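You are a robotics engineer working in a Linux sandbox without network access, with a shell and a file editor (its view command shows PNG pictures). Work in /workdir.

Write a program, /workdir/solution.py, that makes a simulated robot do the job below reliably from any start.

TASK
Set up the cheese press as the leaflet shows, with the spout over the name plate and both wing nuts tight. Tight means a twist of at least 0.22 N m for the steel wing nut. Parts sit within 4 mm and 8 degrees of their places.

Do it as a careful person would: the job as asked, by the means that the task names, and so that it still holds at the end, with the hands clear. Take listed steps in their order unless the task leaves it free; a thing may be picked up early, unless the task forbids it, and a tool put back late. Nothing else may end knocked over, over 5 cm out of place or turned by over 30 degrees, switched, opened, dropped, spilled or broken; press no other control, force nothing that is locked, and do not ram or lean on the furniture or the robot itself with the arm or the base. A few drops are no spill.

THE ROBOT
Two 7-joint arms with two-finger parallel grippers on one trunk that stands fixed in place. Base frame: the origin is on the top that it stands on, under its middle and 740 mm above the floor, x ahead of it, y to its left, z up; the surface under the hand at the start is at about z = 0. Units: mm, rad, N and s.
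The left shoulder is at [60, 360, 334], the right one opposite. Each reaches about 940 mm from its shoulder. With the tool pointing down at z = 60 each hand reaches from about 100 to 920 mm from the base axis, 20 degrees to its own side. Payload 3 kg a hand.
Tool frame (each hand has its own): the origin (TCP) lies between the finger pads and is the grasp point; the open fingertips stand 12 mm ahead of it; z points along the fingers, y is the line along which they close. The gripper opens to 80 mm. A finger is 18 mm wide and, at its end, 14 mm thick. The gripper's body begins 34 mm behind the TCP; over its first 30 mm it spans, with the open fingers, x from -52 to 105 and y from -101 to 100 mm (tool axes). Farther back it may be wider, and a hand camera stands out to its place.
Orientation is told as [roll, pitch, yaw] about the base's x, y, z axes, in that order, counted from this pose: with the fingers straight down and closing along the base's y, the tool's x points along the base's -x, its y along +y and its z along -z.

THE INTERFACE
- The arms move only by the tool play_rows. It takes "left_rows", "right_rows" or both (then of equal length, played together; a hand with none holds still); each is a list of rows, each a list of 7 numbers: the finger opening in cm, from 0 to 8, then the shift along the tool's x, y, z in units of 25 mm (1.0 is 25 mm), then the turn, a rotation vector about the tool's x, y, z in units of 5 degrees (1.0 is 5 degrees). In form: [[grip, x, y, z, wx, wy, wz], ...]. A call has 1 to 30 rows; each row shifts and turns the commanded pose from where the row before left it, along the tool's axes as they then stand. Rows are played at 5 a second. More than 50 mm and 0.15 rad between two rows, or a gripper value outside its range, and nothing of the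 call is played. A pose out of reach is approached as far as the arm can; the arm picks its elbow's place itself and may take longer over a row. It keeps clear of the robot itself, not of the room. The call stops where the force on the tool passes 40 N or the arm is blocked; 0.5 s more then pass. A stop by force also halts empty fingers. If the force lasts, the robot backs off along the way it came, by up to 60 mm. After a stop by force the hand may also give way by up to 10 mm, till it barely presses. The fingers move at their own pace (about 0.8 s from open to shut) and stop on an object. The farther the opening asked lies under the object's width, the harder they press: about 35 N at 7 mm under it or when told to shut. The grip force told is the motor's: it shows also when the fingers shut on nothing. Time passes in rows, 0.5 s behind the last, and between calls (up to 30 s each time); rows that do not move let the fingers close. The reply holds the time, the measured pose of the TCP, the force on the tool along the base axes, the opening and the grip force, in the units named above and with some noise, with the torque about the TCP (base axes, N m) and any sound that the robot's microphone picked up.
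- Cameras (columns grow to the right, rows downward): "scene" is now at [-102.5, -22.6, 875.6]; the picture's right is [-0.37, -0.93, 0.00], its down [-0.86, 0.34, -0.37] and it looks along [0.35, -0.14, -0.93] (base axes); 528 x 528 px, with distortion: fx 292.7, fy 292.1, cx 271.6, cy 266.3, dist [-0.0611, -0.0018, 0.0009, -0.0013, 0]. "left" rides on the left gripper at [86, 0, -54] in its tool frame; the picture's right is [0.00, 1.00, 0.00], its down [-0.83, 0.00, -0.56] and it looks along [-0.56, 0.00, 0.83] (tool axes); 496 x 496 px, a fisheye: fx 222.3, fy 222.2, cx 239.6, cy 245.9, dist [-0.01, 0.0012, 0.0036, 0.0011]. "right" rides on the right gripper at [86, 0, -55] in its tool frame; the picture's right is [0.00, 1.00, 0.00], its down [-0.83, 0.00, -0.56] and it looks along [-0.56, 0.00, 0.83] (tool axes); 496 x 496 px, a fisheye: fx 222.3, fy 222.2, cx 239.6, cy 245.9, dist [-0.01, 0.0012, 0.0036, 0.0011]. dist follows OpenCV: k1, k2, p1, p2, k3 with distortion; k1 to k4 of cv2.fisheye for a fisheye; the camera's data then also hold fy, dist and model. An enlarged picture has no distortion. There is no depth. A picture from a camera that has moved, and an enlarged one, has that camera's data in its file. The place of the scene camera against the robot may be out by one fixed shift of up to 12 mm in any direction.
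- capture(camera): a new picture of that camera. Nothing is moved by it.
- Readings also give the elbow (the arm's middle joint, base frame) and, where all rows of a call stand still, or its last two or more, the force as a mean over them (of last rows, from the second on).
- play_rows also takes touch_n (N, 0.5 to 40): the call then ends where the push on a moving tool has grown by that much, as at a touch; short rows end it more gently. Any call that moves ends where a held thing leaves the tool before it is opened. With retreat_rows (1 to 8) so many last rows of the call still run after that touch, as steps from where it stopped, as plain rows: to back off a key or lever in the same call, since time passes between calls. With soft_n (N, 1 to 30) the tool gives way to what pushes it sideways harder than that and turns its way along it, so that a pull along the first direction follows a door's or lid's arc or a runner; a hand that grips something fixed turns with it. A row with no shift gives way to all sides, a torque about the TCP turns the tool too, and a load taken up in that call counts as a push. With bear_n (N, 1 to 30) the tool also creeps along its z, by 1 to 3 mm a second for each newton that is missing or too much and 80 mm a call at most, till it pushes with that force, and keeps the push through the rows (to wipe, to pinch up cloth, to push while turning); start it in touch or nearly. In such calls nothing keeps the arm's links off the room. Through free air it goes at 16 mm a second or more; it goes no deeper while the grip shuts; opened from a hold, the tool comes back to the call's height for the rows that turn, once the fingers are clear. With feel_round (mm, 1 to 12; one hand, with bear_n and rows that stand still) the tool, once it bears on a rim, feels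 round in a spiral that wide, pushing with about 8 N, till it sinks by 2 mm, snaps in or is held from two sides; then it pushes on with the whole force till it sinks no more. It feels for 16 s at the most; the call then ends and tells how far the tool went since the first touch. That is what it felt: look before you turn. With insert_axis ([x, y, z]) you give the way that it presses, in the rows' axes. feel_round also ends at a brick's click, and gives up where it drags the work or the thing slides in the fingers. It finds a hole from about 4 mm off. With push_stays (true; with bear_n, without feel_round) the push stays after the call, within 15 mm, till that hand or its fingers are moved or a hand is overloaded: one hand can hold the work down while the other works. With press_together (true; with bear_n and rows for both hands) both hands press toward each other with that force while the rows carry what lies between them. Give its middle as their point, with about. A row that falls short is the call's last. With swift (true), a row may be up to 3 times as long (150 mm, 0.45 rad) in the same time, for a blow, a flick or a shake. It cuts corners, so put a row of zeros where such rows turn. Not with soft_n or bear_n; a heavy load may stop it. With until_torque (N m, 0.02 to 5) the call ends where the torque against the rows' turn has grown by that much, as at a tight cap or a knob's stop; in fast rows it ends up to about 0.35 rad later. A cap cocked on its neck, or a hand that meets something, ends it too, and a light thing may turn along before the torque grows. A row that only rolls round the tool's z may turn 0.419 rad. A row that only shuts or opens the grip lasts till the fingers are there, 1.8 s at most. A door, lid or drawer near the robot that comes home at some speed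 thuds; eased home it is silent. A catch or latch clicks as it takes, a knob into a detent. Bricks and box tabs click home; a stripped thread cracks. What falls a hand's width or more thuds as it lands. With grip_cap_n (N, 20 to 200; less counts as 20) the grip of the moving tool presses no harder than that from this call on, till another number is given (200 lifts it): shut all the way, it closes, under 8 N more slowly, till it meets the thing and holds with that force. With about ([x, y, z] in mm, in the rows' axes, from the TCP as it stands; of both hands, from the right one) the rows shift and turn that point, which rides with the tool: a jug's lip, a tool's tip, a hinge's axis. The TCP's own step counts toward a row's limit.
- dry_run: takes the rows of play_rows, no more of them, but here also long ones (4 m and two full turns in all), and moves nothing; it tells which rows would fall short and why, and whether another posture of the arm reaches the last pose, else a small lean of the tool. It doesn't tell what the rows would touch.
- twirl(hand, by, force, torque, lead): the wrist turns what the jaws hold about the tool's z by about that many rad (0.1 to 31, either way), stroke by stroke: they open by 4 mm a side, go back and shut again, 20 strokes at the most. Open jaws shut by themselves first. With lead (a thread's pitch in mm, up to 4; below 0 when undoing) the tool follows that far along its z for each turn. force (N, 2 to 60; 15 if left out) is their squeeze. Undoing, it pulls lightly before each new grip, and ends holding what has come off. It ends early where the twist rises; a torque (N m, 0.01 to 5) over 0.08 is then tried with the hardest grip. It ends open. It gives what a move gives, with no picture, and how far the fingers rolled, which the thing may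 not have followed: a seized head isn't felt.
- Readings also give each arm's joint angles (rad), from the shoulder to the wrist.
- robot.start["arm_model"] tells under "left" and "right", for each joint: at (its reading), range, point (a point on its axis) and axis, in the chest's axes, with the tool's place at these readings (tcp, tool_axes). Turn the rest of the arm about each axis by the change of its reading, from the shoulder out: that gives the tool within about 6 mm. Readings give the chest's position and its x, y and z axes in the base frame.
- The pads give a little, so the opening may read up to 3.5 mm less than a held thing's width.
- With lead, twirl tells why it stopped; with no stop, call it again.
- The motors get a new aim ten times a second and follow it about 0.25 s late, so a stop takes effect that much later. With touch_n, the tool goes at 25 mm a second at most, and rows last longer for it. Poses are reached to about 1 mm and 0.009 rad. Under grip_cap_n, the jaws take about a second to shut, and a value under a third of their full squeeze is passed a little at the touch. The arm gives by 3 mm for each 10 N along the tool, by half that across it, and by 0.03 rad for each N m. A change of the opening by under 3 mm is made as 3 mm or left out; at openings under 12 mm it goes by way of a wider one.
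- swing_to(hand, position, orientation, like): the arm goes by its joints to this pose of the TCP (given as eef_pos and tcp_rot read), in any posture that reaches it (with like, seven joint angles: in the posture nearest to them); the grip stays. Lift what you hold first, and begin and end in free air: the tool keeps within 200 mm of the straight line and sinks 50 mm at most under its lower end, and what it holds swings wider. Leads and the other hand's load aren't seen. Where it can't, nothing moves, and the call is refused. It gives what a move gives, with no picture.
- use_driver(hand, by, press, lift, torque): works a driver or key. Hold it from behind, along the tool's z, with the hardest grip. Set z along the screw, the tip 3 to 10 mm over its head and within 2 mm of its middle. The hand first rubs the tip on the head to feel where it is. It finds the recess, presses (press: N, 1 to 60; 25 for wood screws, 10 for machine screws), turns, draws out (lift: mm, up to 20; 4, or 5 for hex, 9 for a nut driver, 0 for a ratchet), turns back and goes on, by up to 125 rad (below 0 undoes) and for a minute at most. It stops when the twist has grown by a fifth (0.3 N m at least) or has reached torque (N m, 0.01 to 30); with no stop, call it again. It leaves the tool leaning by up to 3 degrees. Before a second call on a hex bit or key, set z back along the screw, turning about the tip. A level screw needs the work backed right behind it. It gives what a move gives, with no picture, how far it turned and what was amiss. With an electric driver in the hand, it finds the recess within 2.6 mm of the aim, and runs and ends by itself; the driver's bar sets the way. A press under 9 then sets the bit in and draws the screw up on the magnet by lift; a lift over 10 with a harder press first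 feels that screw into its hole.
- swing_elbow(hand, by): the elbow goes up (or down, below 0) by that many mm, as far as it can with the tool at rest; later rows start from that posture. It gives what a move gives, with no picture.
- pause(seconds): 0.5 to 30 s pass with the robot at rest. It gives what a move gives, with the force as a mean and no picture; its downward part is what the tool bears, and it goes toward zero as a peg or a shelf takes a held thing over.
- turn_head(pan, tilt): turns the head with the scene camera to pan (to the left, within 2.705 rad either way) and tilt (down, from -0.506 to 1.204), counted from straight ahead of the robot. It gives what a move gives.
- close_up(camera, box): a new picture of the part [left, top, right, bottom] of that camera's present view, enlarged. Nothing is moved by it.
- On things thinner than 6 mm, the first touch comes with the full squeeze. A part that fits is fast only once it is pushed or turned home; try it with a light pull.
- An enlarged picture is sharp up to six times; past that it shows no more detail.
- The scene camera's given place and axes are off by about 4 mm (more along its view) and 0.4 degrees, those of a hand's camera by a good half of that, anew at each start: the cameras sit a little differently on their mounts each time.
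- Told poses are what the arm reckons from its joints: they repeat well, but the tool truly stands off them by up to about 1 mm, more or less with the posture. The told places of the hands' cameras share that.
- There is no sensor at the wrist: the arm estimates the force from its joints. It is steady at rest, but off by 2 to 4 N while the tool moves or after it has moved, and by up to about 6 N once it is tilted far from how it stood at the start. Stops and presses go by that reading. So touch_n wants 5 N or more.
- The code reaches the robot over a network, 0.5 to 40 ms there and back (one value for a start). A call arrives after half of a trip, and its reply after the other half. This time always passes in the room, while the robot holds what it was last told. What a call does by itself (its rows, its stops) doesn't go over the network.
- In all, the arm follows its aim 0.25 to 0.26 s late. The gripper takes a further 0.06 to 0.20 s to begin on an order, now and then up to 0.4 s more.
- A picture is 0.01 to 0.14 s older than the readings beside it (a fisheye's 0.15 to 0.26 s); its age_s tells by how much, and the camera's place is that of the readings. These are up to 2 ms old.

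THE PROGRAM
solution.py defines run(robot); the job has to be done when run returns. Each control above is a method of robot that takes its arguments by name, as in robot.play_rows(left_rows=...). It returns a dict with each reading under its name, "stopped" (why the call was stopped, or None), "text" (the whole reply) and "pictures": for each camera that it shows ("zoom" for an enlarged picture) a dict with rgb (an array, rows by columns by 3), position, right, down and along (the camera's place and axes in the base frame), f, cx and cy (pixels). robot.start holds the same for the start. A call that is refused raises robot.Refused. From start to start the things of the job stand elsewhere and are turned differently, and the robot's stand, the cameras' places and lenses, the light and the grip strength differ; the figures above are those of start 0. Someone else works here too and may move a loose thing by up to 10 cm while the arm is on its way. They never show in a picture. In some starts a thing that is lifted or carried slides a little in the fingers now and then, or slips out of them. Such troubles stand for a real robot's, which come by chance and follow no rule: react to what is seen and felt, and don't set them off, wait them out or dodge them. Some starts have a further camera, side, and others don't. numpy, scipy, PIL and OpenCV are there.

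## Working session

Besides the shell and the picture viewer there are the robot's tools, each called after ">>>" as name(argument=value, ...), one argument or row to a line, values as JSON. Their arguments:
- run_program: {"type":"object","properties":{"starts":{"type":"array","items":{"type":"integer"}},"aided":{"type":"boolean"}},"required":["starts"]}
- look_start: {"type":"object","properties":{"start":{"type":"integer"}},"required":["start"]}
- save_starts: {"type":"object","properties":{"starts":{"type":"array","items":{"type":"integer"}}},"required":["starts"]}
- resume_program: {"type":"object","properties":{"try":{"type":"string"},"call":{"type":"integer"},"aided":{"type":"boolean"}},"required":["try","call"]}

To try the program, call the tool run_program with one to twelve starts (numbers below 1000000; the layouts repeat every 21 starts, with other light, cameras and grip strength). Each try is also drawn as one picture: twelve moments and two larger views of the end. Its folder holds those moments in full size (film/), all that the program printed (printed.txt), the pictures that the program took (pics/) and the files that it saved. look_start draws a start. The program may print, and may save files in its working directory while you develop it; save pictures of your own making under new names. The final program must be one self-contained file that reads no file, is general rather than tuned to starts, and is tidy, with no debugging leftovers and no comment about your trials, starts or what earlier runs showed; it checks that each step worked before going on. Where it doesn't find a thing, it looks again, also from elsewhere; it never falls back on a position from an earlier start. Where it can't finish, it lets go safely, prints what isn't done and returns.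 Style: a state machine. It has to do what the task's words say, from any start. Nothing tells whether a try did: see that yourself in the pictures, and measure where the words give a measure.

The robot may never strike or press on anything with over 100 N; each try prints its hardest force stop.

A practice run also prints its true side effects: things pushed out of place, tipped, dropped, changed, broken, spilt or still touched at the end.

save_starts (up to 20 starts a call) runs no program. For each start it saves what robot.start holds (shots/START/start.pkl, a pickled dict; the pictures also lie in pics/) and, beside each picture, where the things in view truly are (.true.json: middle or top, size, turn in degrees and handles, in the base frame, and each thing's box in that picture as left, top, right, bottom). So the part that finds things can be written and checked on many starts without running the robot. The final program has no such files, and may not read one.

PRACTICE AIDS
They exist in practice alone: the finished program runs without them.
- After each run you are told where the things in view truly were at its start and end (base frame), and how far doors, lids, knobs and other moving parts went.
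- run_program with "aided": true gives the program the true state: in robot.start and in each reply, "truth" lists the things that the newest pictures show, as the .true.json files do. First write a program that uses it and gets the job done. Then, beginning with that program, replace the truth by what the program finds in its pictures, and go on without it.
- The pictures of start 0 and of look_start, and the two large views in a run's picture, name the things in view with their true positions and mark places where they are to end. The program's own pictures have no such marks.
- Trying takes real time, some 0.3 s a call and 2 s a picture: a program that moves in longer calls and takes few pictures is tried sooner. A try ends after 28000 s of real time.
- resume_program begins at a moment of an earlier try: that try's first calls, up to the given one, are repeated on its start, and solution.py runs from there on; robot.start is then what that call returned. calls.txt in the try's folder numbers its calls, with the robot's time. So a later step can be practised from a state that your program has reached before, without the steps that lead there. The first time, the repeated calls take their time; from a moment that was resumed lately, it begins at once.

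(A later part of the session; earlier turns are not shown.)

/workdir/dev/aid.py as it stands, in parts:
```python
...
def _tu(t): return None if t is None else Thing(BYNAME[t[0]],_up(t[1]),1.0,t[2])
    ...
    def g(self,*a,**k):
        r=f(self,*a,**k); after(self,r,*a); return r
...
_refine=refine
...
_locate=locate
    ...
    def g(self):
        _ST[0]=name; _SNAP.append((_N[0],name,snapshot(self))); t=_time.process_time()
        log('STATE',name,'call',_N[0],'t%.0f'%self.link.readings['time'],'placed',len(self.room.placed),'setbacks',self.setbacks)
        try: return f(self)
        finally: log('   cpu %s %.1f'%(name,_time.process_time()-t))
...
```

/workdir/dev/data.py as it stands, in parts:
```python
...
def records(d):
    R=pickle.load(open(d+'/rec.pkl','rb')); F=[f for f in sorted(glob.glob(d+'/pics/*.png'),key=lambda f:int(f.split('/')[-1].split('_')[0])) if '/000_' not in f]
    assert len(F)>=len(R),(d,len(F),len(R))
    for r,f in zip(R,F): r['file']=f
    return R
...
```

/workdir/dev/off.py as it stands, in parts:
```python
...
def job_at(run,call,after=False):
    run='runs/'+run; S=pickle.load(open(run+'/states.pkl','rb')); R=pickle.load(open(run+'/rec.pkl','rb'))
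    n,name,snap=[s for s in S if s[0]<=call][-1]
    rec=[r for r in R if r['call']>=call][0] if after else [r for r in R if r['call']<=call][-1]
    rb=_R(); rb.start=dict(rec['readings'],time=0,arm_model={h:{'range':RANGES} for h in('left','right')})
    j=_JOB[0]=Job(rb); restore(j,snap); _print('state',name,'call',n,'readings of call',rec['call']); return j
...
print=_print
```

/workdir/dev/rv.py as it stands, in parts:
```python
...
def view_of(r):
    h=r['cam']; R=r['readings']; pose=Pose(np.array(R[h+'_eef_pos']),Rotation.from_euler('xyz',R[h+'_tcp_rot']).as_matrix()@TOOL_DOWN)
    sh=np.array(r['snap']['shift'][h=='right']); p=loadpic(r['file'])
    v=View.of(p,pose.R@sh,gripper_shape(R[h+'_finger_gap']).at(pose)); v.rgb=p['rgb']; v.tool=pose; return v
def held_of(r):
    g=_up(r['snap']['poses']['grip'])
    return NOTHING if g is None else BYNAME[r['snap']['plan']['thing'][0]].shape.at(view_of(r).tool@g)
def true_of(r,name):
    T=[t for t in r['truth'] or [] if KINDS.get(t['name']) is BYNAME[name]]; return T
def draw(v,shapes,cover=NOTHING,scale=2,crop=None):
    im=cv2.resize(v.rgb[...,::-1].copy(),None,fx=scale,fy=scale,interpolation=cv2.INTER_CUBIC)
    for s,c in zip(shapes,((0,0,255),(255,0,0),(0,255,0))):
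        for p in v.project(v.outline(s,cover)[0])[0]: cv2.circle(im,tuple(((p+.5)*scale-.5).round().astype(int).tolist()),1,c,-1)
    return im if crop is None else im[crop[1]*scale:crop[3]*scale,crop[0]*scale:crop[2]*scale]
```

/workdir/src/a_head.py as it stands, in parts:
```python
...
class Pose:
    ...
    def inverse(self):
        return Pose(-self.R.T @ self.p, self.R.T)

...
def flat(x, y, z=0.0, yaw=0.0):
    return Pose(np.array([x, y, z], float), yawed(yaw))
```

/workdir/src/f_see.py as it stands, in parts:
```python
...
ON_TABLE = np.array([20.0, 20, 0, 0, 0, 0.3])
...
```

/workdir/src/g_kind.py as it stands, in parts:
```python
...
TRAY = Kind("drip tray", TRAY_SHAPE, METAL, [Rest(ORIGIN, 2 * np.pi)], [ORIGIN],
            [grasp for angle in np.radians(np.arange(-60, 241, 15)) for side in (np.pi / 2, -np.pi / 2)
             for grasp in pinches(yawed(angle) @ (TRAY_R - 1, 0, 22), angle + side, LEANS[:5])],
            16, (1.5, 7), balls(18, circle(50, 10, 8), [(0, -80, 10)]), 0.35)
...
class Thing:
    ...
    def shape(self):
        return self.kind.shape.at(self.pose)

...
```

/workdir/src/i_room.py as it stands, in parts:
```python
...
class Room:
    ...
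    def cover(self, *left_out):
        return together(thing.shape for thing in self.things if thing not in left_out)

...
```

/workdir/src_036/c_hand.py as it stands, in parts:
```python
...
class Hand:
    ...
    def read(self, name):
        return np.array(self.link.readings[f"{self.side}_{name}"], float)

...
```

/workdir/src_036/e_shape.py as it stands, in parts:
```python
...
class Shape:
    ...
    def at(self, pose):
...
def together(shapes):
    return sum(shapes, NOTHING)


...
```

```bash
cd /workdir && cat > /tmp/t2.py <<'EOF'
exec(open('/workdir/dev/off.py').read())
R=records('runs/037_start87'); ims=[]
print([(r['call'],r['zoom']) for r in R if 37<r['call']<86])
for c in (43,48,84):
    r=[r for r in R if r['call']>=c-1 and not r['zoom']][0]; v=view_of(r); t=true_of(r,'drip tray')[0]
    P=flat(*t['centre'][:2],t['foot_top_z'][0],np.radians(t['yaw']))@flat(0,14)
    nxt=[x for x in R if x['call']>r['call']+2][0]['snap']; th=_tu(nxt['plan']['thing'])
    f=_refine(TRAY.shape,P,[v],ON_TABLE,2); print(r['call'],f.match,np.degrees(f.pose.yaw),t['yaw'])
    ims.append(draw(v,[th.shape,TRAY.shape.at(f.pose)],scale=2,crop=(70,100,420,450)))
r=[r for r in R if r['call']>=280 and not r['zoom']][0]; v=view_of(r); j=job_at('037_start87',281); room=j.room
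pose=room.base.pose; whole=together(t.shape for t in room.press).at(pose.inverse()); cover=held_of(r)+room.cover(*room.press)
f=_locate(whole,[pose],[v],10,ON_TABLE,cover); g=_refine(whole,pose,[v],ON_TABLE,3,cover=cover); print(f.match,f.count,f.pose.p,g.match,g.count,g.pose.p)
ims.append(draw(v,[whole.at(f.pose),whole.at(g.pose)],cover,scale=2,crop=(70,50,420,400)))
cv2.imwrite('/tmp/o.png',np.vstack([np.hstack(ims[:2]),np.hstack(ims[2:])]))
EOF
python3 /tmp/t2.py
```

```text
[(43, False), (44, True), (48, False), (49, True), (56, False), (57, True), (60, False), (61, True), (65, False), (66, True), (70, False), (71, True), (84, False), (85, True)]
43 0.7704756191321482 90.55008693972582 92.0
48 0.8038596342593219 91.83552663393917 92.0
84 0.859731323611982 -84.57199861699586 -84.0
state seat call 279 readings of call 281
0.8677325218081688 121.5 [364.85 179.71  -0.  ] 0.8150354664995602 125.5 [365.54 191.     0.  ]
```

View /tmp/o.png

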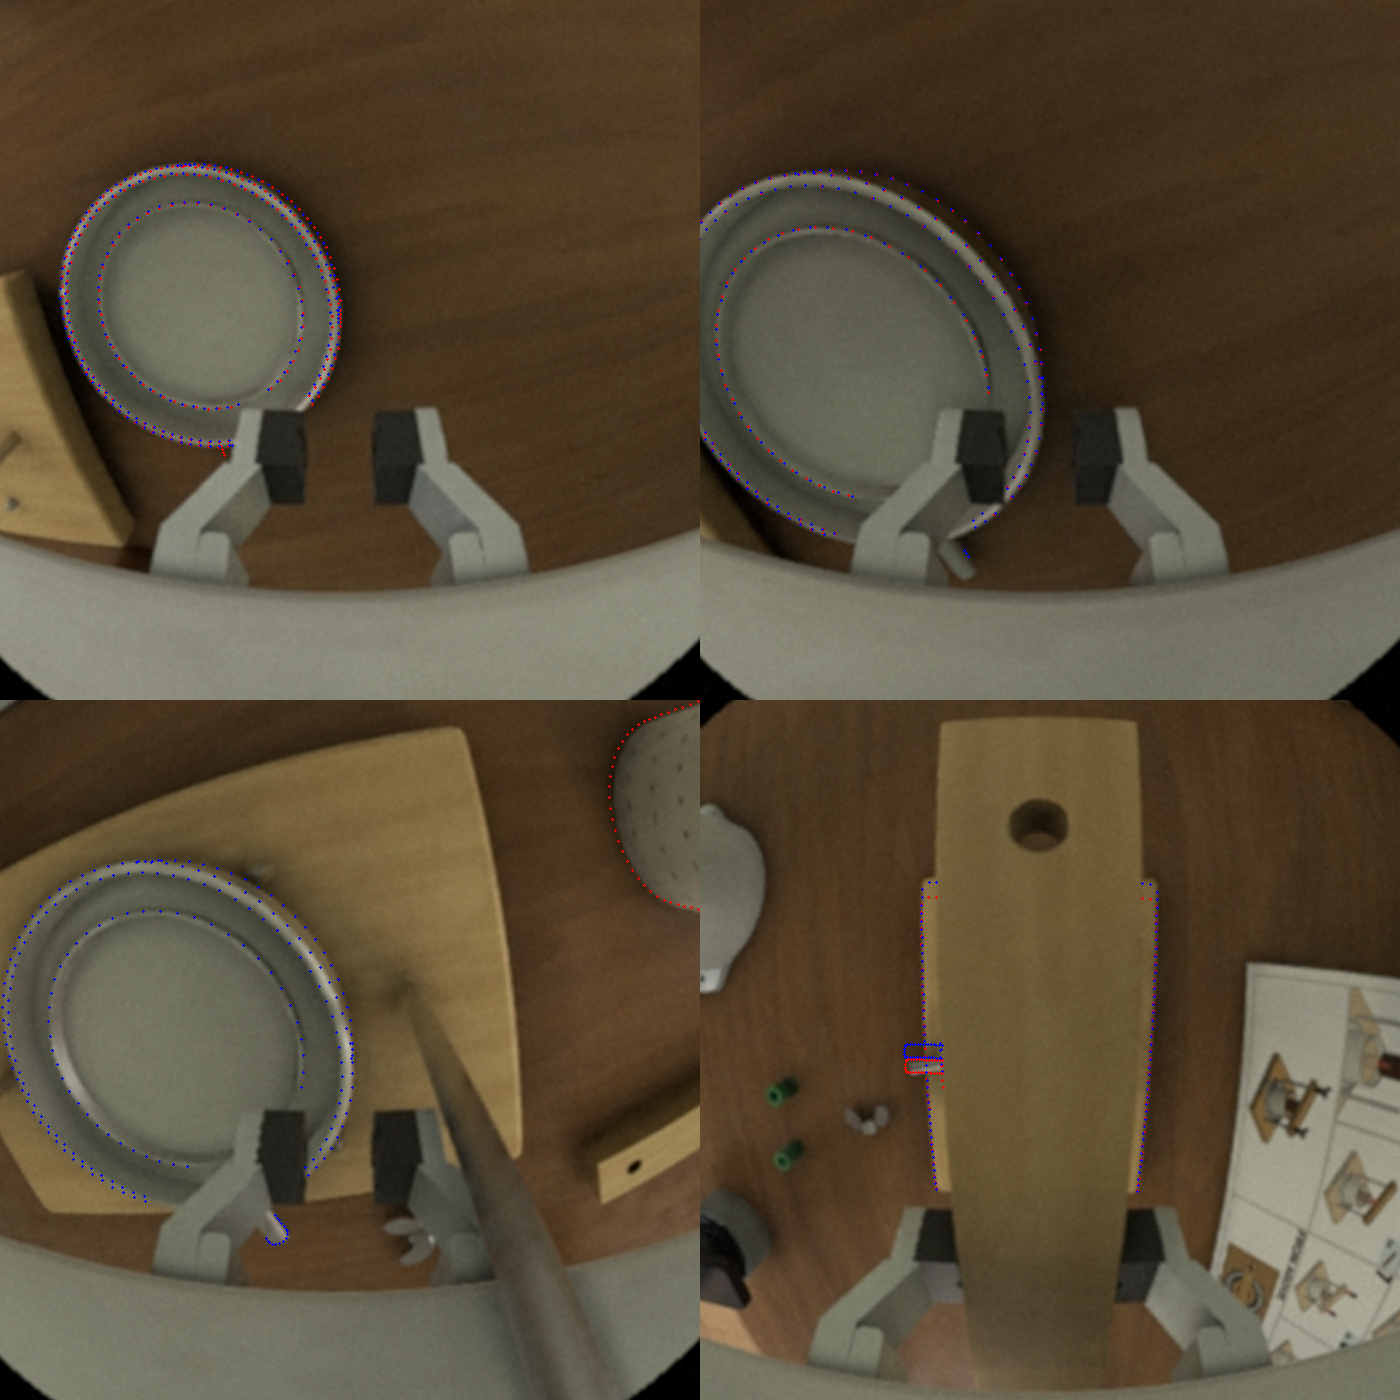

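```bash
cd /workdir && grep "=found spring\|=clutter\|=plan spring" runs/037_start97/log.txt | cut -c1-250 | head -12; echo; awk '/placed 7/{f=1} f' runs/037_start101/log.txt | grep -v "cpu\| pic \|play_\|swing\|=found [a-v]\|=clutter\|STATE grasp\|STATE approach" | sed 's/\[[0-9., ]*\] \[/[/' | cut -c1-150 | awk '!/^   locate/ || /n72|n7[0-9]|n35/' | tail -78
```

```text
=found spring 0.88 at [ 448.1 -110.5   16. ] err [0.1 1.5 0. ] yaw 0/137.0 tilt 0/0
=found spring 0.84 at [ 108.7 -457.1   16. ] err [-2.3  2.9  0. ] yaw 0/96.0 tilt 0/0
=clutter 568.0 [[565.0, 501.0, 0.0, 59.0, 48.0, 12.0, 0.0, 175.0, 0.0], [706.0, 330.0, 2.0, 124.0, 62.0, 12.0, 0.0, 175.0, 0.0], [643.0, -766.0, 1.0, 46.0, 83.0, 12.0, 0.0, 175.0, 0.0]]
=found spring 0.87 at [ 448.1 -110.6   16. ] err [0.1 1.4 0. ] yaw 0/137.0 tilt 0/0
=found spring 0.83 at [ 108.6 -457.    16. ] err [-2.4  3.   0. ] yaw 0/96.0 tilt 0/0
=clutter 568.0 [[565.0, 501.0, 0.0, 60.0, 48.0, 12.0, 0.0, 175.0, 0.0], [706.0, 330.0, 2.0, 124.0, 62.0, 12.0, 0.0, 175.0, 0.0], [642.0, -763.0, 1.0, 47.0, 81.0, 12.0, 0.0, 175.0, 0.0]]
=plan spring left cost 4.5 (0.8 1.5) press grasp [ 7.  0. 27.] lean 0.55 [0.74 0.64 0.01 1.71 0.5  1.16 0.72] [1.12 0.06 0.   2.11 0.31 1.45 0.51]
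=found spring 0.87 at [198.3 -72.1 186. ] err [ 1.3  2.9 -0. ] yaw -29/93.0 tilt 0/0
=found spring 0.82 at [ 108.5 -456.9   16. ] err [-2.5  3.1  0. ] yaw 0/96.0 tilt 0/0
=clutter 568.0 [[566.0, 496.0, 0.0, 62.0, 46.0, 12.0, 0.0, 175.0, 0.0], [706.0, 343.0, 2.0, 111.0, 62.0, 12.0, 0.0, 175.0, 0.0], [642.0, -764.0, 1.0, 47.0, 81.0, 12.0, 0.0, 175.0, 0.0]]
=found spring 0.87 at [198.3 -72.1 186. ] err [ 1.3  2.9 -0. ] yaw -29/93.0 tilt 0/0
=found spring 0.82 at [ 108.6 -456.9   16. ] err [-2.4  3.1  0. ] yaw 0/96.0 tilt 0/0

=plan wing nut left cost 4.7 (1.4 0.1) press grasp [ 0.  5. 16.] lean 1.57 [ 0.88  0.36 -0.    2.25 -0.    0.53  0.88] [ 0.96  0.62  0.02  1.67 -0.61 
=refit wing nut True m0.85 n92 at [405.4 -60.7   7.4] err [1.4 0.3 0.4] yaw -83/-83.0 tilt 119/118
STATE choose call 876 t833 placed 8 setbacks 0
=plan wing nut left cost 8.9 (1.5 3.3) RELAY grasp [ 0.  7. 13.] lean 2.07 [ 0.89  0.36 -0.    2.25  0.    0.53  1.02] [1.02 0.41 0.01 2.1  0.13 1.13 
=refit wing nut True m0.84 n94 at [405.5 -60.7   7.4] err [1.5 0.3 0.4] yaw -83/-83.0 tilt 119/118
=refit wing nut True m0.84 n98 at [405.7 -60.9   7.4] err [1.7 0.1 0.4] yaw -83/-83.0 tilt 119/118
STATE carry call 893 t850 placed 8 setbacks 0
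=grip wing nut [-14.1  -0.1  -0.9] at [405.  -60.3  97.2] err [1.  0.7 0.2] yaw -85/-83.0 tilt 120/118
STATE lay_down call 897 t854 placed 8 setbacks 0
=grip wing nut [-14.1  -0.1  -0.9] at [410.3 -60.1 101.8] err [ 1.3 -0.1 -0.2] yaw -135/-133.0 tilt 90/89
STATE choose call 906 t863 placed 8 setbacks 0
=plan wing nut left cost 3.1 (0.0 0.2) press grasp [ 0.  5. 16.] lean 1.57 [ 1.23  0.38 -0.34  2.25  0.25  0.54 -0.08] [ 1.3   0.65 -0.38  1.7  -0.52 
=refit wing nut True m0.81 n96 at [406.3 -58.    7.4] err [ 1.3 -1.   0.4] yaw -133/-133.0 tilt 119/118
STATE choose call 911 t866 placed 8 setbacks 0
=plan wing nut left cost 7.5 (0.1 3.3) RELAY grasp [ 0.  7. 13.] lean 2.07 [ 1.24  0.38 -0.34  2.26  0.24  0.54 -0.03] [1.02 0.41 0.01 2.1  0.13 1.13 
=refit wing nut True m0.81 n94 at [406.5 -57.9   7.4] err [ 1.5 -0.9  0.4] yaw -133/-133.0 tilt 119/118
=refit wing nut True m0.85 n98 at [406.2 -57.6   7.4] err [ 1.2 -0.6  0.4] yaw -132/-133.0 tilt 119/118
STATE carry call 930 t884 placed 8 setbacks 0
=grip wing nut [-15.    0.2   0.1] at [406.5 -58.3  97.4] err [ 1.5 -1.3 -0.6] yaw -130/-133.0 tilt 119/118
STATE lay_down call 934 t887 placed 8 setbacks 0
=grip wing nut [-14.    0.2  -0.7] at [409.8 -59.7 101.3] err [0.8 0.3 0.3] yaw -135/-137.0 tilt 91/90
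STATE choose call 944 t897 placed 8 setbacks 0
=plan wing nut left cost 3.1 (0.0 0.2) press grasp [ 0.  5. 16.] lean 1.57 [ 1.23  0.38 -0.34  2.25  0.25  0.54 -0.08] [ 1.3   0.65 -0.38  1.7  -0.52 
=refit wing nut True m0.49 n92 at [407.7 -63.2   8.5] err [ 0.7 -0.2  0.5] yaw -136/-136.0 tilt 90/90
=refit wing nut True m0.74 n92 at [408.  -63.3   8.5] err [ 1.  -0.3  0.5] yaw -136/-136.0 tilt 90/90
STATE level call 954 t906 placed 8 setbacks 0
=refit wing nut True m0.43 n90 at [410.6 -60.8   8.5] err [ 0.6 -0.8  0.5] yaw -137/-136.0 tilt 90/90
STATE level call 964 t915 placed 8 setbacks 1
=refit wing nut True m0.43 n89 at [411.8 -59.9   8.5] err [ 0.8 -0.9  0.5] yaw -137/-136.0 tilt 90/90
STATE level call 974 t924 placed 8 setbacks 2
=refit wing nut True m0.43 n96 at [408.6 -62.7   8.5] err [ 0.6 -0.7  0.5] yaw -136/-137.0 tilt 90/90
STATE level call 986 t935 placed 8 setbacks 3
=refit wing nut True m0.45 n94 at [408.2 -63.5   8.5] err [ 0.2 -0.5  0.5] yaw -136/-136.0 tilt 90/90
STATE level call 998 t946 placed 8 setbacks 4
=refit wing nut True m0.45 n94 at [407.6 -64.4   8.5] err [ 0.6 -0.4  0.5] yaw -135/-136.0 tilt 90/90
STATE carry call 1019 t965 placed 8 setbacks 4
=grip wing nut [-15.6  -0.1   5.1] at [407.4 -63.4  99.3] err [0.4 0.6 1.3] yaw -134/-136.0 tilt 92/90
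STATE seat call 1024 t970 placed 8 setbacks 4
=grip wing nut [-15.2   0.1   4. ] at [394.8  82.8 266.5] err [ 0.8 -1.2  1.5] yaw 161/162.0 tilt 1/2
=press True at [379.4 171.6 111.1] err [-0.6  0.6  1.1] yaw -80/-81.0 tilt 0/0
=grip wing nut [-15.2   0.1   4. ] at [376.   85.  245.6] err [ 0.  -2.   1.6] yaw 160/161.0 tilt 0/2
=grip wing nut [-15.2   0.1   4. ] at [412.   84.4 245.6] err [ 1.  -1.6  1.6] yaw 160/161.0 tilt 0/2
   locate m0.92 n79 moved [ 0.4 -0.7 -0.6] 0.0deg
!! seat: the left arm was hindered: stopped in row 2 (left hand): the held thing left the tool; the commanded pose is now the measured one
STATE recover call 1044 t983 placed 8 setbacks 5
STATE carry call 1046 t987 placed 8 setbacks 5
!! carry: the wing nut has slipped out
STATE recover call 1048 t988 placed 8 setbacks 6
STATE survey call 1051 t994 placed 8 setbacks 6
=press True at [380.8 170.2 111.1] err [1.8 1.2 1.1] yaw -81/-81.0 tilt 0/0
=found wing nut 0.81 at [366.3 256.3 220.4] err [ 1.3  0.3 -0.6] yaw -20/159.0 tilt 0/0
=found wing nut 0.68 at [668.3 585.7  11.5] err [ 303.3  329.7 -209.6] yaw 82/159.0 tilt 0/0
STATE choose call 1068 t1000 placed 8 setbacks 6
!! choose: no arm can move the wing nut
STATE recover call 1068 t1000 placed 8 setbacks 7
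STATE survey call 1069 t1010 placed 8 setbacks 7
=press True at [380.8 170.2 111.1] err [1.8 1.2 1.1] yaw -81/-81.0 tilt 0/0
=found wing nut 0.81 at [366.3 256.3 220.4] err [ 1.3  0.3 -0.6] yaw -20/159.0 tilt 0/0
=found wing nut 0.66 at [672.5 592.9   8.4] err [ 307.5  336.9 -212.6] yaw 110/159.0 tilt 90/0
STATE choose call 1085 t1014 placed 8 setbacks 7
!! choose: no arm can move the wing nut
STATE recover call 1085 t1014 placed 8 setbacks 8
STATE survey call 1086 t1024 placed 8 setbacks 8
=press True at [380.9 170.2 111.1] err [1.9 1.2 1.1] yaw -81/-81.0 tilt 0/0
=found wing nut 0.81 at [366.4 256.3 220.4] err [ 1.4  0.3 -0.6] yaw -20/159.0 tilt 0/0
=found wing nut 0.67 at [672.3 596.2   8.5] err [ 307.3  340.2 -212.5] yaw 115/159.0 tilt 90/0
STATE choose call 1102 t1027 placed 8 setbacks 8
!! choose: no arm can move the wing nut
STATE recover call 1102 t1027 placed 8 setbacks 9
STATE survey call 1103 t1036 placed 8 setbacks 9
=press True at [380.9 170.2 111.1] err [1.9 1.2 1.1] yaw -81/-81.0 tilt 0/0
=found wing nut 0.81 at [366.4 256.3 220.4] err [ 1.4  0.3 -0.6] yaw -20/159.0 tilt 0/0
=found wing nut 0.66 at [673.2 578.9   7.4] err [ 308.2  322.9 -213.6] yaw 131/159.0 tilt 119/0
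STATE choose call 1119 t1040 placed 8 setbacks 9
!! choose: no arm can move the wing nut
STATE give_up call 1119 t1040 placed 8 setbacks 10
!! Not done: the wing nut is not in place; the wing nuts are not known to be tight
END [('press base', [379.0, 169.0, 110.0], -81.0, 0), ('drip tray', [365.0, 167.0, 42.0], -81.0, 0), ('curd hoop', [380.0, 169.0, 74.0], -45.0, 0), ('
```

```bash
cd /workdir && awk '/#1036 /,/#1052 /' runs/037_start101/log.txt | grep -v " pic \|cpu" | cut -c1-230; echo; awk '/placed 8/{f=1} f' runs/037_start101/log.txt | grep -v "cpu\| pic \|=found [a-v]\|=clutter" | sed 's/\[[0-9., ]*\] \[/[/' | cut -c1-170 | sed -n '8,62p'
```

```text
=grip wing nut [0.73, 0.71, 0.71, 0.35, 0.34, 0.71, 0.53, 0.68, 0.43, 0.43, 0.46, 0.44] [-15.2   0.1   4. ] at [412.   84.4 245.6] err [ 1.  -1.6  1.6] yaw 160/161.0 tilt 0/2
   locate m0.92 n79 moved [ 0.4 -0.7 -0.6] 0.0deg
  #1039 play_ l t977.8 p[394.6, 79.5, 249.0] r[-2.777, 1.538, 1.911] F[0.9, -1.7, 1.0] T[-0.11, -0.12, -0.12] g39.8/35    
  #1040 play_ l t978.5 p[395.0, 79.4, 241.1] r[-2.78, 1.538, 1.908] F[1.5, -2.6, 1.6] T[-0.26, 0.07, -0.02] g39.8/34    
  #1041 play_ l t979.2 p[393.8, 79.3, 241.1] r[-2.782, 1.538, 1.906] F[1.3, -1.1, 2.7] T[-0.31, 0.09, -0.04] g39.8/34    
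  #1042 play_ l t979.9 p[394.7, 80.6, 240.8] r[-2.541, 1.534, 2.147] F[0.9, -0.9, 2.5] T[-0.41, -0.01, -0.08] g39.8/34    
  #1043 play_ l t981.8 p[394.6, 79.6, 228.4] r[-2.548, 1.534, 2.14] F[2.1, -0.9, 3.2] T[-0.33, 0.1, -0.02] g39.6/34 {'touch_n': 6.0}   
  #1044 play_ l t983.1 p[391.8, 78.4, 225.8] r[-2.506, 1.531, 2.185] F[-8.3, 5.1, 1.3] T[-0.23, 0.04, 0.11] g15.0/34 {'touch_n': 6.0} ['stopped in row 2 (left hand): the held thing left the tool; the commanded pose is now the meas
!! seat: the left arm was hindered: stopped in row 2 (left hand): the held thing left the tool; the commanded pose is now the measured one
STATE recover call 1044 t983 placed 8 setbacks 5
  #1046 play_ l t986.7 p[394.1, 76.0, 266.9] r[-2.6, 1.538, 2.082] F[1.4, -2.2, 1.6] T[-0.26, -0.02, -0.14] g0.0/22  ['stopped in row 4 (left hand): the held thing left the tool; the commanded pose is now the measured one']  
STATE carry call 1046 t987 placed 8 setbacks 5
!! carry: the wing nut has slipped out
STATE recover call 1048 t988 placed 8 setbacks 6
  #1050 play_ l t991.5 p[394.1, 76.1, 266.8] r[-2.641, 1.536, 2.041] F[2.1, -2.0, 1.0] T[-0.18, -0.05, -0.09] g56.0/0    
  #1051 play_ l t993.5 p[394.3, 75.7, 346.9] r[-2.622, 1.536, 2.059] F[2.0, -1.3, 0.5] T[-0.1, 0.08, -0.19] g56.0/0    
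STATE survey call 1051 t994 placed 8 setbacks 6
  #1052 swing l t996.4 p[410.0, 360.2, 622.0] r[0.0, 0.349, 0.002] F[-3.0, -3.4, 1.0] T[0.5, -0.46, -0.5] g56.0/0   qerr 0.01 [ 0.01 -0.28 -0.01  1.57  0.    2.2   0.  ]

  #798 play_ l t749.5 p[214.1, -38.1, 103.1] r[0.002, 0.003, 2.449] F[-0.4, -2.0, -1.2] T[0.45, -0.17, -0.16] g55.6/0    
   locate m0.83 n94 moved [0.1 0.1 0. ] 0.1deg
=refit wing nut True m0.83 n94 at [210.2 -35.2   7.4] err [-0.8  0.8  0.4] yaw 50/50.0 tilt 119/118
  #802 play_ l t751.4 p[214.1, -38.1, 103.1] r[0.002, 0.003, 2.449] F[-0.5, -1.9, -1.3] T[0.45, -0.19, -0.17] g55.6/0    
  #803 play_ l t754.5 p[213.6, -38.1, 41.2] r[0.002, 0.003, 2.449] F[-1.8, -2.2, -0.3] T[0.49, -0.18, -0.17] g55.6/0 {'touch_n': 8}   
   locate m0.86 n98 moved [-0.5 -0.5 -0. ] 0.6deg
=refit wing nut True m0.84 n98 at [209.7 -35.7   7.4] err [-1.3  0.3  0.4] yaw 50/50.0 tilt 119/118
STATE grasp call 806 t756 placed 8 setbacks 0
  #807 play_ l t756.4 p[213.5, -38.0, 41.4] r[0.002, 0.003, 2.449] F[-1.8, -2.2, -0.3] T[0.49, -0.18, -0.16] g55.6/0    
  #808 play_ l t757.1 p[212.7, -38.9, 42.7] r[-0.002, -0.002, 2.456] F[-0.8, -1.6, -0.6] T[0.36, -0.06, -0.2] g55.6/0    
  #809 play_ l t757.8 p[212.7, -38.9, 42.7] r[-0.002, -0.002, 2.456] F[-0.9, -1.7, -0.5] T[0.37, -0.07, -0.2] g55.6/0    
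  #810 play_ l t759.9 p[212.6, -39.1, 12.7] r[0.0, -0.002, 2.452] F[-0.3, -1.7, -1.0] T[0.33, -0.14, -0.24] g55.6/0 {'touch_n': 6.0}   
  #811 play_ l t761.5 p[212.9, -39.0, 12.7] r[0.0, -0.002, 2.454] F[0.7, -1.8, -1.9] T[0.12, 0.01, -0.22] g41.1/34    
  #815 play_ l t764.5 p[212.7, -38.0, 102.6] r[0.0, -0.002, 2.454] F[-2.0, -1.4, -0.6] T[0.4, -0.29, -0.26] g41.1/34    
STATE carry call 815 t764 placed 8 setbacks 0
=grip wing nut [-14.5   0.4  -0.2] at [209.  -35.6  97.1] err [-1.   0.4  0.1] yaw 51/50.0 tilt 119/117
  #819 swing l t769.8 p[409.3, -58.3, 107.3] r[-0.003, 0.499, -1.574] F[1.1, -2.4, -1.4] T[0.32, 0.06, -0.13] g41.1/34   qerr 0.02 [ 0.95  0.54  0.01  1.89 -0.31  1.15 -0
STATE lay_down call 819 t770 placed 8 setbacks 0
=grip wing nut [-14.5   0.4  -0.2] at [409.8 -59.9 100.2] err [ 0.8 -0.9 -0.8] yaw 180/179.0 tilt 90/88
  #823 play_ l t772.2 p[409.1, -58.7, 36.7] r[-0.003, 0.499, -1.576] F[-0.3, 1.0, -0.4] T[-0.1, -0.05, -0.06] g41.1/34    
  #824 play_ l t773.0 p[410.2, -58.5, 38.3] r[-0.003, 0.499, -1.574] F[0.1, 2.1, -0.5] T[-0.1, -0.03, -0.19] g41.1/34    
  #825 play_ l t773.7 p[409.3, -58.8, 36.6] r[-0.003, 0.499, -1.576] F[-0.4, 0.9, -0.1] T[-0.15, -0.04, -0.28] g41.1/34    
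  #826 play_ l t776.0 p[409.0, -58.6, 16.5] r[-0.003, 0.499, -1.576] F[0.4, -1.9, 2.3] T[0.19, -0.13, -0.2] g41.1/34 {'touch_n': 6.0}   
  #827 play_ l t776.9 p[409.0, -58.6, 16.4] r[-0.003, 0.499, -1.576] F[0.3, -1.8, 2.8] T[0.17, -0.15, -0.21] g56.2/0    
  #828 play_ l t778.2 p[409.4, -59.1, 57.0] r[-0.004, 0.497, -1.574] F[0.5, 0.0, 0.3] T[-0.03, -0.13, -0.25] g56.2/0    
  #829 play_ l t779.3 p[409.0, -58.2, 106.5] r[-0.004, 0.497, -1.576] F[0.7, -0.2, 2.0] T[-0.03, 0.02, -0.27] g56.2/0    
STATE choose call 829 t779 placed 8 setbacks 0
=plan wing nut right cost 4.9 (0.2 0.7) press grasp [-0. -5. 16.] lean 1.57 [ 0.3   0.22  0.38  2.52 -0.2   0.43 -0.71] [ 0.16  0.41  0.39  2.11  1.35  1.55 -2.48]
STATE approach call 829 t779 placed 8 setbacks 0
  #830 swing l t781.5 p[408.6, -58.3, 246.2] r[-0.002, 0.496, -1.574] F[-2.3, 1.1, 0.2] T[0.03, -0.3, -0.36] g56.2/0   qerr 0.02 [ 0.92  0.32  0.06  1.83 -0.29  1.42 -0.4
  #831 swing l t783.7 p[409.7, 360.2, 622.1] r[-0.003, 0.344, 0.005] F[-2.2, -2.0, 1.6] T[0.41, -0.3, -0.22] g56.2/0   qerr 0.01 [ 0.01 -0.28 -0.01  1.57  0.    2.2   0.0
  #832 swing r t785.6 p[541.0, -205.9, 344.0] r[-0.026, 0.213, 0.726] F[-2.3, -1.2, 0.1] T[0.12, -0.03, 0.0] g56.2/0   qerr 0.03 [ 0.18 -0.03  0.16  2.04 -0.1   1.32 -0.3
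  #833 swing r t787.5 p[410.3, -54.7, 103.4] r[0.0, 0.002, 1.567] F[-0.4, 0.4, -0.5] T[0.01, -0.06, -0.01] g56.2/0   qerr 0.03 [ 0.34  0.22  0.35  2.51 -0.18  0.43 -0.72]
  #834 play_ r t788.2 p[410.5, -54.7, 103.6] r[0.0, 0.0, 1.566] F[-0.4, 0.5, -0.7] T[0.0, -0.06, -0.02] g56.2/0    
   locate m0.54 n98 moved [-1.   6.9  0. ] -1.6deg
   locate m0.53 n98 moved [ -0.9 -16.    0. ] 179.0deg
   locate m0.43 n90 moved [ -0.4 -20.6   0. ] 179.1deg
   locate m0.46 n92 moved [ -1.1 -14.8   0. ] 179.2deg
   locate m0.55 n96 moved [-1.   2.8  0. ] 179.7deg
   locate m0.73 n98 moved [ -0.8 -12.5  -0. ] 178.1deg
=refit wing nut True m0.73 n98 at [409.5 -54.1   7.4] err [ 0.5 -0.1  0.4] yaw 178/179.0 tilt 119/118
STATE choose call 837 t789 placed 8 setbacks 0
=plan wing nut right cost 10.4 (0.1 6.0) RELAY grasp [ 0.  7. 13.] lean 2.07 [ 0.32  0.23  0.38  2.5  -0.2   0.43 -0.67] [ 0.21  0.37  0.4   2.23  0.17  0.99 -2.64]
STATE approach call 837 t789 placed 8 setbacks 0
  #838 swing r t791.6 p[409.6, -49.4, 102.9] r[0.0, 0.0, 1.54] F[0.1, 0.1, -2.0] T[-0.02, -0.24, -0.08] g56.2/0   qerr 0.03 [ 0.35  0.23  0.35  2.5  -0.18  0.43 -0.68]
  #839 play_ r t792.4 p[409.7, -49.4, 103.1] r[0.0, 0.0, 1.54] F[0.6, 0.0, -2.2] T[-0.02, -0.18, -0.08] g56.2/0    
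   locate m0.72 n98 moved [0.1 0.1 0. ] -0.5deg
=refit wing nut True m0.72 n98 at [409.7 -54.    7.4] err [ 0.7 -0.   0.4] yaw 177/179.0 tilt 119/118
  #843 play_ r t794.2 p[409.7, -49.4, 103.0] r[0.0, 0.0, 1.526] F[0.4, -1.2, -2.3] T[0.12, -0.19, -0.05] g56.2/0    
  #844 play_ r t797.3 p[409.9, -49.7, 41.6] r[0.002, 0.002, 1.524] F[-0.9, 0.9, 1.7] T[-0.2, 0.07, -0.02] g56.2/0 {'touch_n': 8}   
   locate m0.68 n98 moved [ 0.1  0.3 -0. ] 4.5deg
   locate m0.56 n100 moved [ -0.6 -20.9   0. ] -180.0deg
   locate m0.49 n85 moved [ -4.7 -22.2   0. ] 130.7deg
   locate m0.48 n93 moved [ -0.6 -20.9   0. ] 179.3deg
   locate m0.49 n98 moved [-0.6 -1.3  0. ] -178.9deg
```

```bash
cd /workdir && cat > /tmp/t2.py <<'EOF'
exec(open('/workdir/dev/off.py').read())
R=[r for r in records('runs/037_start101') if 944<=r['call']<=1023 and r['zoom']]
ims=[]
for r in R[:10]:
    v=view_of(r); nxt=[x for x in records('runs/037_start101') if x['call']>r['call']][0]['snap']; th=_tu(nxt['plan']['thing'])
    print(r['call'],r['tag'],round(th.roll,2),[t for t in true_of(r,'wing nut') if t['centre'][2]<200][0]['foot_top_z'])
    ims.append(cv2.resize(draw(v,[th.shape],scale=1),(300,300)))
cv2.imwrite('/tmp/o.png',np.vstack([np.hstack(ims[:5]),np.hstack(ims[5:10])]))
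EOF
python3 /tmp/t2.py; awk '/#954 /,/#975 /' runs/037_start101/log.txt | grep -v " pic \|cpu" | cut -c1-200
```

```text
949 approach -0.37 [-6.0, 22.0]
954 approach 0.0 [-6.0, 22.0]
964 level 0.0 [-6.0, 22.0]
974 level -0.0 [-6.0, 22.0]
986 level -0.0 [-6.0, 22.0]
998 level 0.0 [-6.0, 22.0]
1010 level -0.37 [-6.0, 22.0]
1018 grasp -0.37 [-6.0, 23.0]
1022 carry -0.37 [84.0, 113.0]
   locate m0.74 n92 moved [ 0.3 -0.   0. ] 0.1deg
=refit wing nut True m0.74 n92 at [408.  -63.3   8.5] err [ 1.  -0.3  0.5] yaw -136/-136.0 tilt 90/90
STATE level call 954 t906 placed 8 setbacks 0
  #955 play_ l t907.4 p[404.3, -59.6, 38.9] r[0.002, 0.0, -0.803] F[0.2, 0.0, 0.9] T[0.22, -0.19, -0.03] g26.1/0    
  #956 play_ l t908.1 p[406.9, -62.3, 38.8] r[0.002, 0.0, -0.803] F[0.6, -1.6, 1.0] T[0.41, -0.11, -0.16] g26.1/0    
  #957 play_ l t909.0 p[407.2, -63.2, 30.7] r[0.002, 0.0, -0.803] F[-1.5, -3.4, 0.1] T[0.54, -0.24, 0.01] g26.1/0 {'touch_n': 6.0}   
  #958 play_ l t911.5 p[407.3, -63.0, 23.0] r[0.002, 0.0, -0.803] F[1.2, -0.6, 1.4] T[0.27, -0.04, -0.28] g26.1/0 {'touch_n': 6.0} ["stopped in row 8 (left hand): the force on the tool changed by as m
  #959 play_ l t912.4 p[407.8, -62.8, 25.4] r[0.002, 0.0, -0.803] F[0.9, -1.4, -0.4] T[0.19, -0.09, -0.22] g26.1/0    
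  #960 play_ l t913.1 p[407.5, -62.2, 39.5] r[0.002, -0.002, -0.801] F[-0.2, -1.0, -1.5] T[0.28, -0.2, -0.16] g26.1/0    
  #961 play_ l t914.2 p[407.5, -62.2, 39.4] r[0.002, -0.002, -0.801] F[-0.3, -1.0, -1.4] T[0.27, -0.21, -0.16] g56.2/0    
   locate m0.54 n96 moved [2.9 2.6 0. ] 3.1deg
   locate m0.54 n96 moved [ 11.  -16.9   0. ] -131.9deg
   locate m0.43 n81 moved [ 14.  -12.5   0. ] -68.7deg
   locate m0.74 n92 moved [ 10.5 -17.2   0. ] -136.6deg
   locate m0.36 n84 moved [2.2 3.3 0. ] -18.6deg
   locate m0.44 n90 moved [ 11.7 -10.7   0. ] -115.7deg
=refit wing nut True m0.43 n90 at [410.6 -60.8   8.5] err [ 0.6 -0.8  0.5] yaw -137/-136.0 tilt 90/90
STATE level call 964 t915 placed 8 setbacks 1
  #965 play_ l t916.9 p[407.4, -62.2, 39.3] r[0.002, -0.002, -0.801] F[-0.3, -1.0, -1.3] T[0.29, -0.22, -0.16] g26.1/0    
  #966 play_ l t917.6 p[409.9, -59.8, 39.1] r[0.0, 0.0, -0.81] F[-1.6, -1.8, -0.8] T[0.39, -0.3, -0.16] g26.1/0    
  #967 play_ l t918.5 p[409.9, -60.0, 31.1] r[0.002, 0.0, -0.81] F[-0.3, -0.1, 0.2] T[0.09, 0.02, -0.13] g26.1/0 {'touch_n': 6.0}   
  #968 play_ l t920.6 p[410.5, -59.9, 23.0] r[0.002, 0.0, -0.81] F[-0.4, 0.4, 0.6] T[0.11, -0.13, -0.12] g26.1/0 {'touch_n': 6.0}   
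  #969 play_ l t921.6 p[410.1, -59.6, 25.5] r[0.002, 0.0, -0.81] F[-0.7, 0.0, -1.2] T[0.1, 0.02, -0.11] g26.1/0    
  #970 play_ l t922.3 p[410.0, -59.8, 38.9] r[0.002, -0.002, -0.812] F[-1.5, -0.9, 0.0] T[0.22, -0.32, -0.28] g26.1/0    
  #971 play_ l t923.4 p[410.0, -59.9, 38.8] r[0.002, -0.002, -0.812] F[-1.5, -0.9, 0.0] T[0.22, -0.33, -0.28] g56.2/0    
   locate m0.53 n96 moved [1.6 1.2 0. ] 4.3deg
   locate m0.54 n96 moved [  9.5 -18.6   0. ] -132.1deg
   locate m0.44 n82 moved [ 12.3 -13.9   0. ] -68.8deg
   locate m0.73 n92 moved [  9.1 -18.9   0. ] -136.7deg
   locate m0.33 n85 moved [0.7 2.8 0. ] 163.1deg
   locate m0.44 n89 moved [ 10.3 -12.1  -0. ] -114.4deg
=refit wing nut True m0.43 n89 at [411.8 -59.9   8.5] err [ 0.8 -0.9  0.5] yaw -137/-136.0 tilt 90/90
STATE level call 974 t924 placed 8 setbacks 2
  #975 play_ l t926.1 p[410.0, -59.9, 38.8] r[0.002, -0.002, -0.812] F[-1.6, -0.8, -0.1] T[0.2, -0.34, -0.28] g26.1/0    Traceback (most recent call last):
  File "/tmp/t2.py", line 8, in <module>
    cv2.imwrite('/tmp/o.png',np.vstack([np.hstack(ims[:5]),np.hstack(ims[5:10])]))
                             ~~~~~~~~~^^^^^^^^^^^^^^^^^^^^^^^^^^^^^^^^^^^^^^^^^^^
    return _nx.concatenate(arrs, 0, dtype=dtype, casting=casting)
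           ~~~~~~~~~~~~~~~^^^^^^^^^^^^^^^^^^^^^^^^^^^^^^^^^^^^^^^
ValueError: all the input array dimensions except for the concatenation axis must match exactly, but along dimension 1, the array at index 0 has size 1500 and the array at index 1 has size 1200
```

View /tmp/o.png

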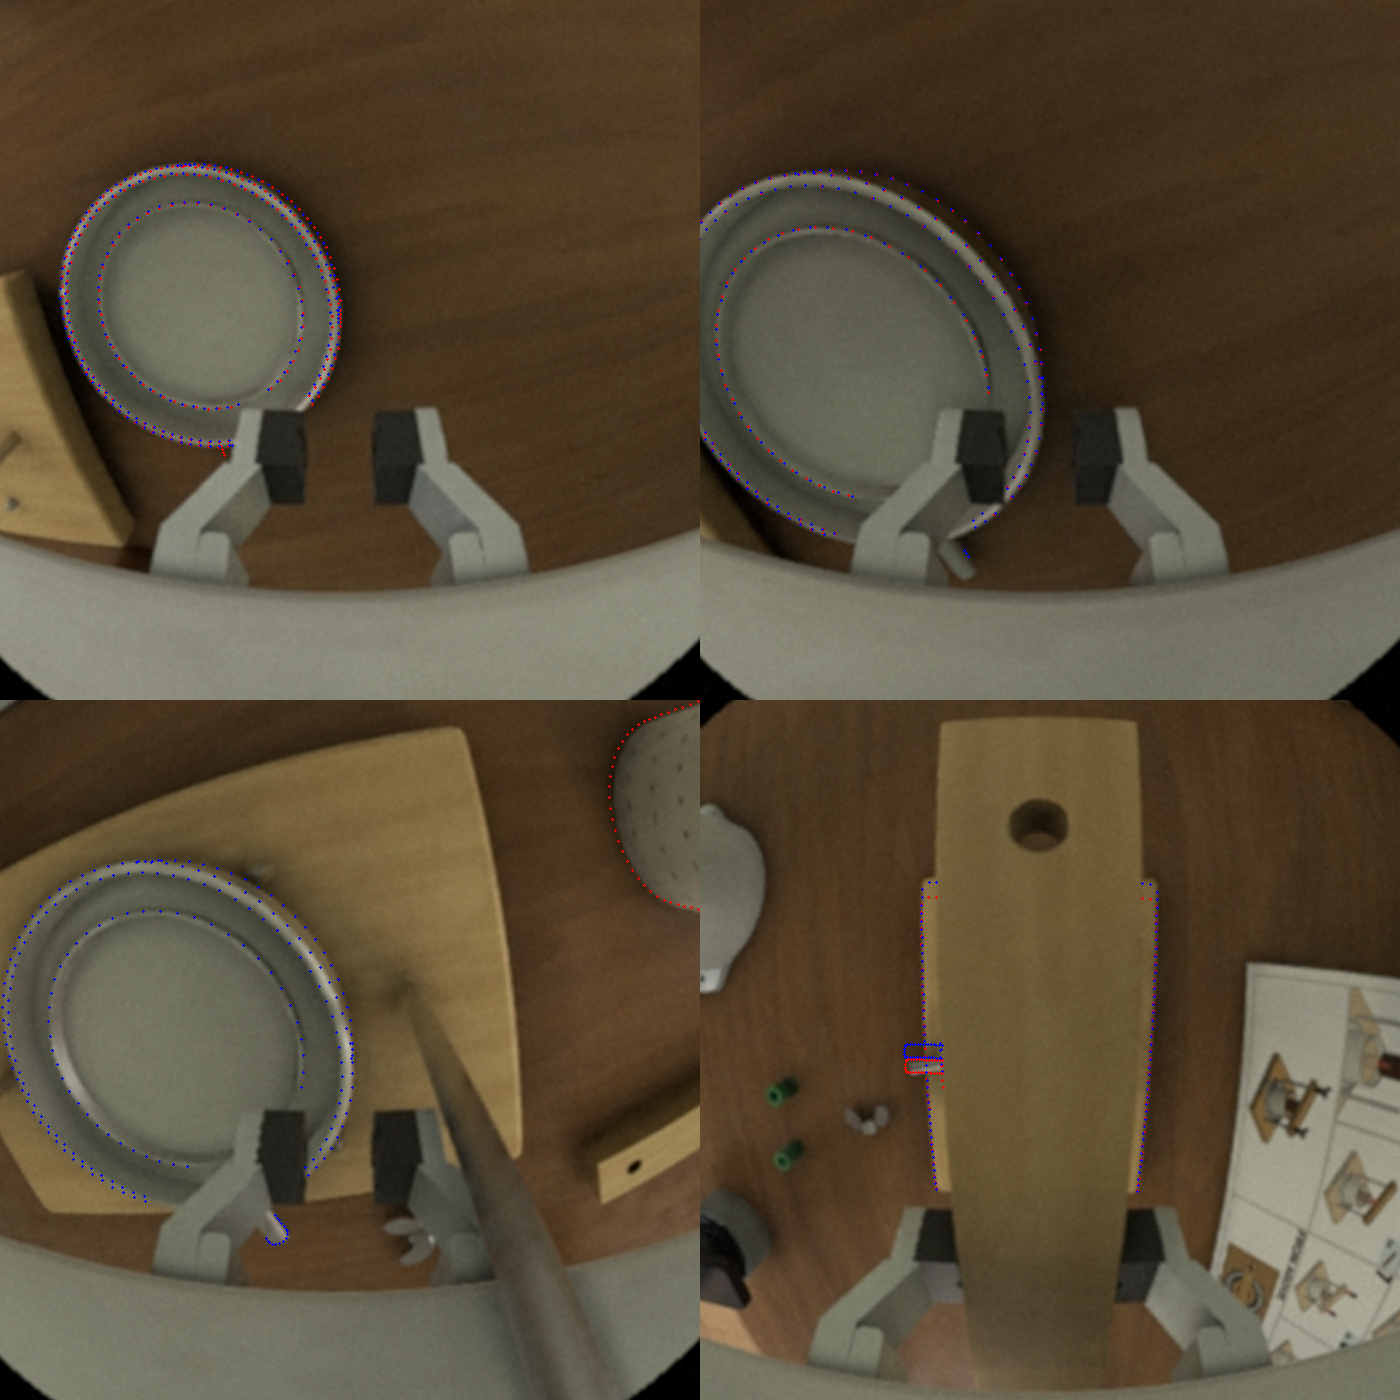

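```bash
cd /workdir && for r in 101 92; do grep -B13 -m1 "fingers do not get round" runs/037_start$r/log.txt | grep -v " pic \|cpu" | cut -c1-175; echo; done; awk '/#380 /,/#396 /' runs/037_start88/log.txt | grep -v " pic \|cpu" | cut -c1-215; echo;  awk '/placed 4/{f=1} /placed 5/{f=0} f' runs/037_start101/log.txt | grep -v "cpu\| pic \|play_\|swing" | sed 's/\[[0-9., ]*\] \[/[/' | cut -c1-140 | sed -n '1p;10,30p'
```

```text
   locate m0.50 n98 moved [-2.6 -8.7  0. ] 50.3deg
   locate m0.44 n92 moved [-9.  -2.9  0. ] 49.6deg
   locate m0.47 n90 moved [-1.6 -0.5 -0. ] -29.8deg
   locate m0.37 n88 moved [ 2.6 -6.9  0. ] -81.0deg
   locate m0.83 n96 moved [-5.9 -2.9 -0. ] 52.8deg
=refit wing nut True m0.82 n96 at [209.6 -35.5   7.4] err [-1.4  0.5  0.4] yaw 52/50.0 tilt 119/118
STATE grasp call 709 t658 placed 7 setbacks 0
  #710 play_ l t659.8 p[215.7, -40.0, 41.0] r[-0.002, -0.817, 2.482] F[-2.1, -0.8, 2.5] T[0.1, -0.34, -0.24] g55.6/0    
  #711 play_ l t660.9 p[216.1, -40.2, 36.3] r[-0.002, -0.813, 2.482] F[-0.9, -1.2, 2.5] T[0.08, -0.21, -0.2] g55.6/0 {'touch_n': 6.0} ["stopped in row 3 (left hand): the force
  #712 play_ l t661.6 p[216.0, -40.0, 37.1] r[0.0, -0.815, 2.482] F[-0.2, -2.0, 1.7] T[0.12, -0.14, -0.38] g55.6/0    
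  #713 play_ l t662.6 p[215.5, -40.6, 36.4] r[-0.002, -0.813, 2.482] F[-0.2, -1.4, 1.9] T[0.04, -0.24, -0.23] g55.6/0 {'touch_n': 6.0} ["stopped in row 2 (left hand): the forc
!! grasp: the fingers do not get round the wing nut

   locate m0.44 n93 moved [ -9.5 -21.3   0. ] 132.4deg
   locate m0.39 n84 moved [1.8 6.4 0. ] -97.1deg
   locate m0.81 n96 moved [ -6.5 -15.    0. ] 132.1deg
=refit wing nut True m0.81 n96 at [489.1   4.2   7.4] err [0.1 1.2 0.4] yaw 132/132.0 tilt 119/118
STATE grasp call 652 t639 placed 8 setbacks 4
  #653 play_ r t641.3 p[496.1, 9.9, 38.9] r[0.002, -0.82, -2.409] F[1.0, -2.7, -2.3] T[-0.43, 0.28, -0.13] g56.3/0    
  #654 play_ r t642.0 p[494.7, 9.7, 41.0] r[0.002, -0.82, -2.409] F[0.9, -2.1, -2.2] T[-0.33, 0.25, -0.21] g56.3/0    
  #655 play_ r t642.8 p[494.6, 9.5, 40.8] r[0.002, -0.82, -2.409] F[0.9, -2.1, -2.2] T[-0.32, 0.24, -0.21] g56.3/0    
  #656 play_ r t643.9 p[494.9, 9.9, 36.3] r[0.002, -0.817, -2.408] F[1.0, -1.6, -2.1] T[-0.34, 0.49, 0.01] g56.3/0 {'touch_n': 6.0} ["stopped in row 3 (right hand): the force 
  #657 play_ r t644.6 p[494.7, 9.6, 37.4] r[0.002, -0.82, -2.408] F[1.1, -1.8, -2.4] T[-0.26, 0.47, -0.09] g56.3/0    
  #658 play_ r t645.7 p[494.9, 9.9, 36.1] r[0.002, -0.819, -2.409] F[0.4, -1.0, -2.1] T[-0.43, 0.15, 0.1] g56.3/0 {'touch_n': 6.0} ["stopped in row 2 (right hand): the force o
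!! grasp: the fingers do not get round the wing nut


STATE choose call 225 t230 placed 4 setbacks 0
=grip beam [-48.   -1.2   1.8] at [108.7 -65.9 101.4] err [0.7 0.1 0.4] yaw 102/102.0 tilt 0/0
STATE seat call 245 t254 placed 4 setbacks 0
=grip beam [-47.6  -1.1   2. ] at [381.7 171.4 266. ] err [ 0.7  0.4 -0. ] yaw 99/99.0 tilt 1/0
   locate m0.95 n125 moved [-0.6  0.3  0. ] -0.0deg
=press True at [381.3 171.5 111.1] err [1.3 0.5 1.1] yaw -81/-81.0 tilt 0/0
=grip beam [-47.7  -1.2   1.4] at [417.7 145.8 245.7] err [ 0.7 -0.2  0.7] yaw 100/100.0 tilt 1/0
=grip beam [-47.7  -1.2   1.4] at [375.6 201.4 245.2] err [ 0.6 -0.6  1.2] yaw 100/100.0 tilt 1/0
   locate m0.87 n118 moved [-2.4 -0.2 -0.6] 1.2deg
=let_in beam False foot 217.4
=grip beam [-48.5  -1.1   0.8] at [378.4 171.7 245.1] err [ 1.4  0.7 -0.9] yaw 100/100.0 tilt 1/1
   locate m0.00 n0 moved [0. 0. 0.] 0.0deg
=let_in beam False foot 204.7
=grip beam [-46.2  -1.3   0.6] at [379.4 168.8 245.5] err [ 1.4 -2.2 -4.5] yaw 100/101.0 tilt 1/6
   locate m0.00 n0 moved [0. 0. 0.] 0.0deg
=let_in beam False foot 220.7
=grip beam [-43.9  -1.4   4.6] at [380.  168.1 241.8] err [ 2.  -4.9 -2.2] yaw 100/101.0 tilt 4/0
   locate m0.00 n0 moved [0. 0. 0.] 0.0deg
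=let_in beam False foot 222.6
=grip beam [-39.6  -1.5   7.3] at [380.  166.7 243.2] err [ 3.  -8.3 -3.8] yaw 100/101.0 tilt 1/3
   locate m0.00 n0 moved [0. 0. 0.] 0.0deg
=let_in beam False foot 222.8
```

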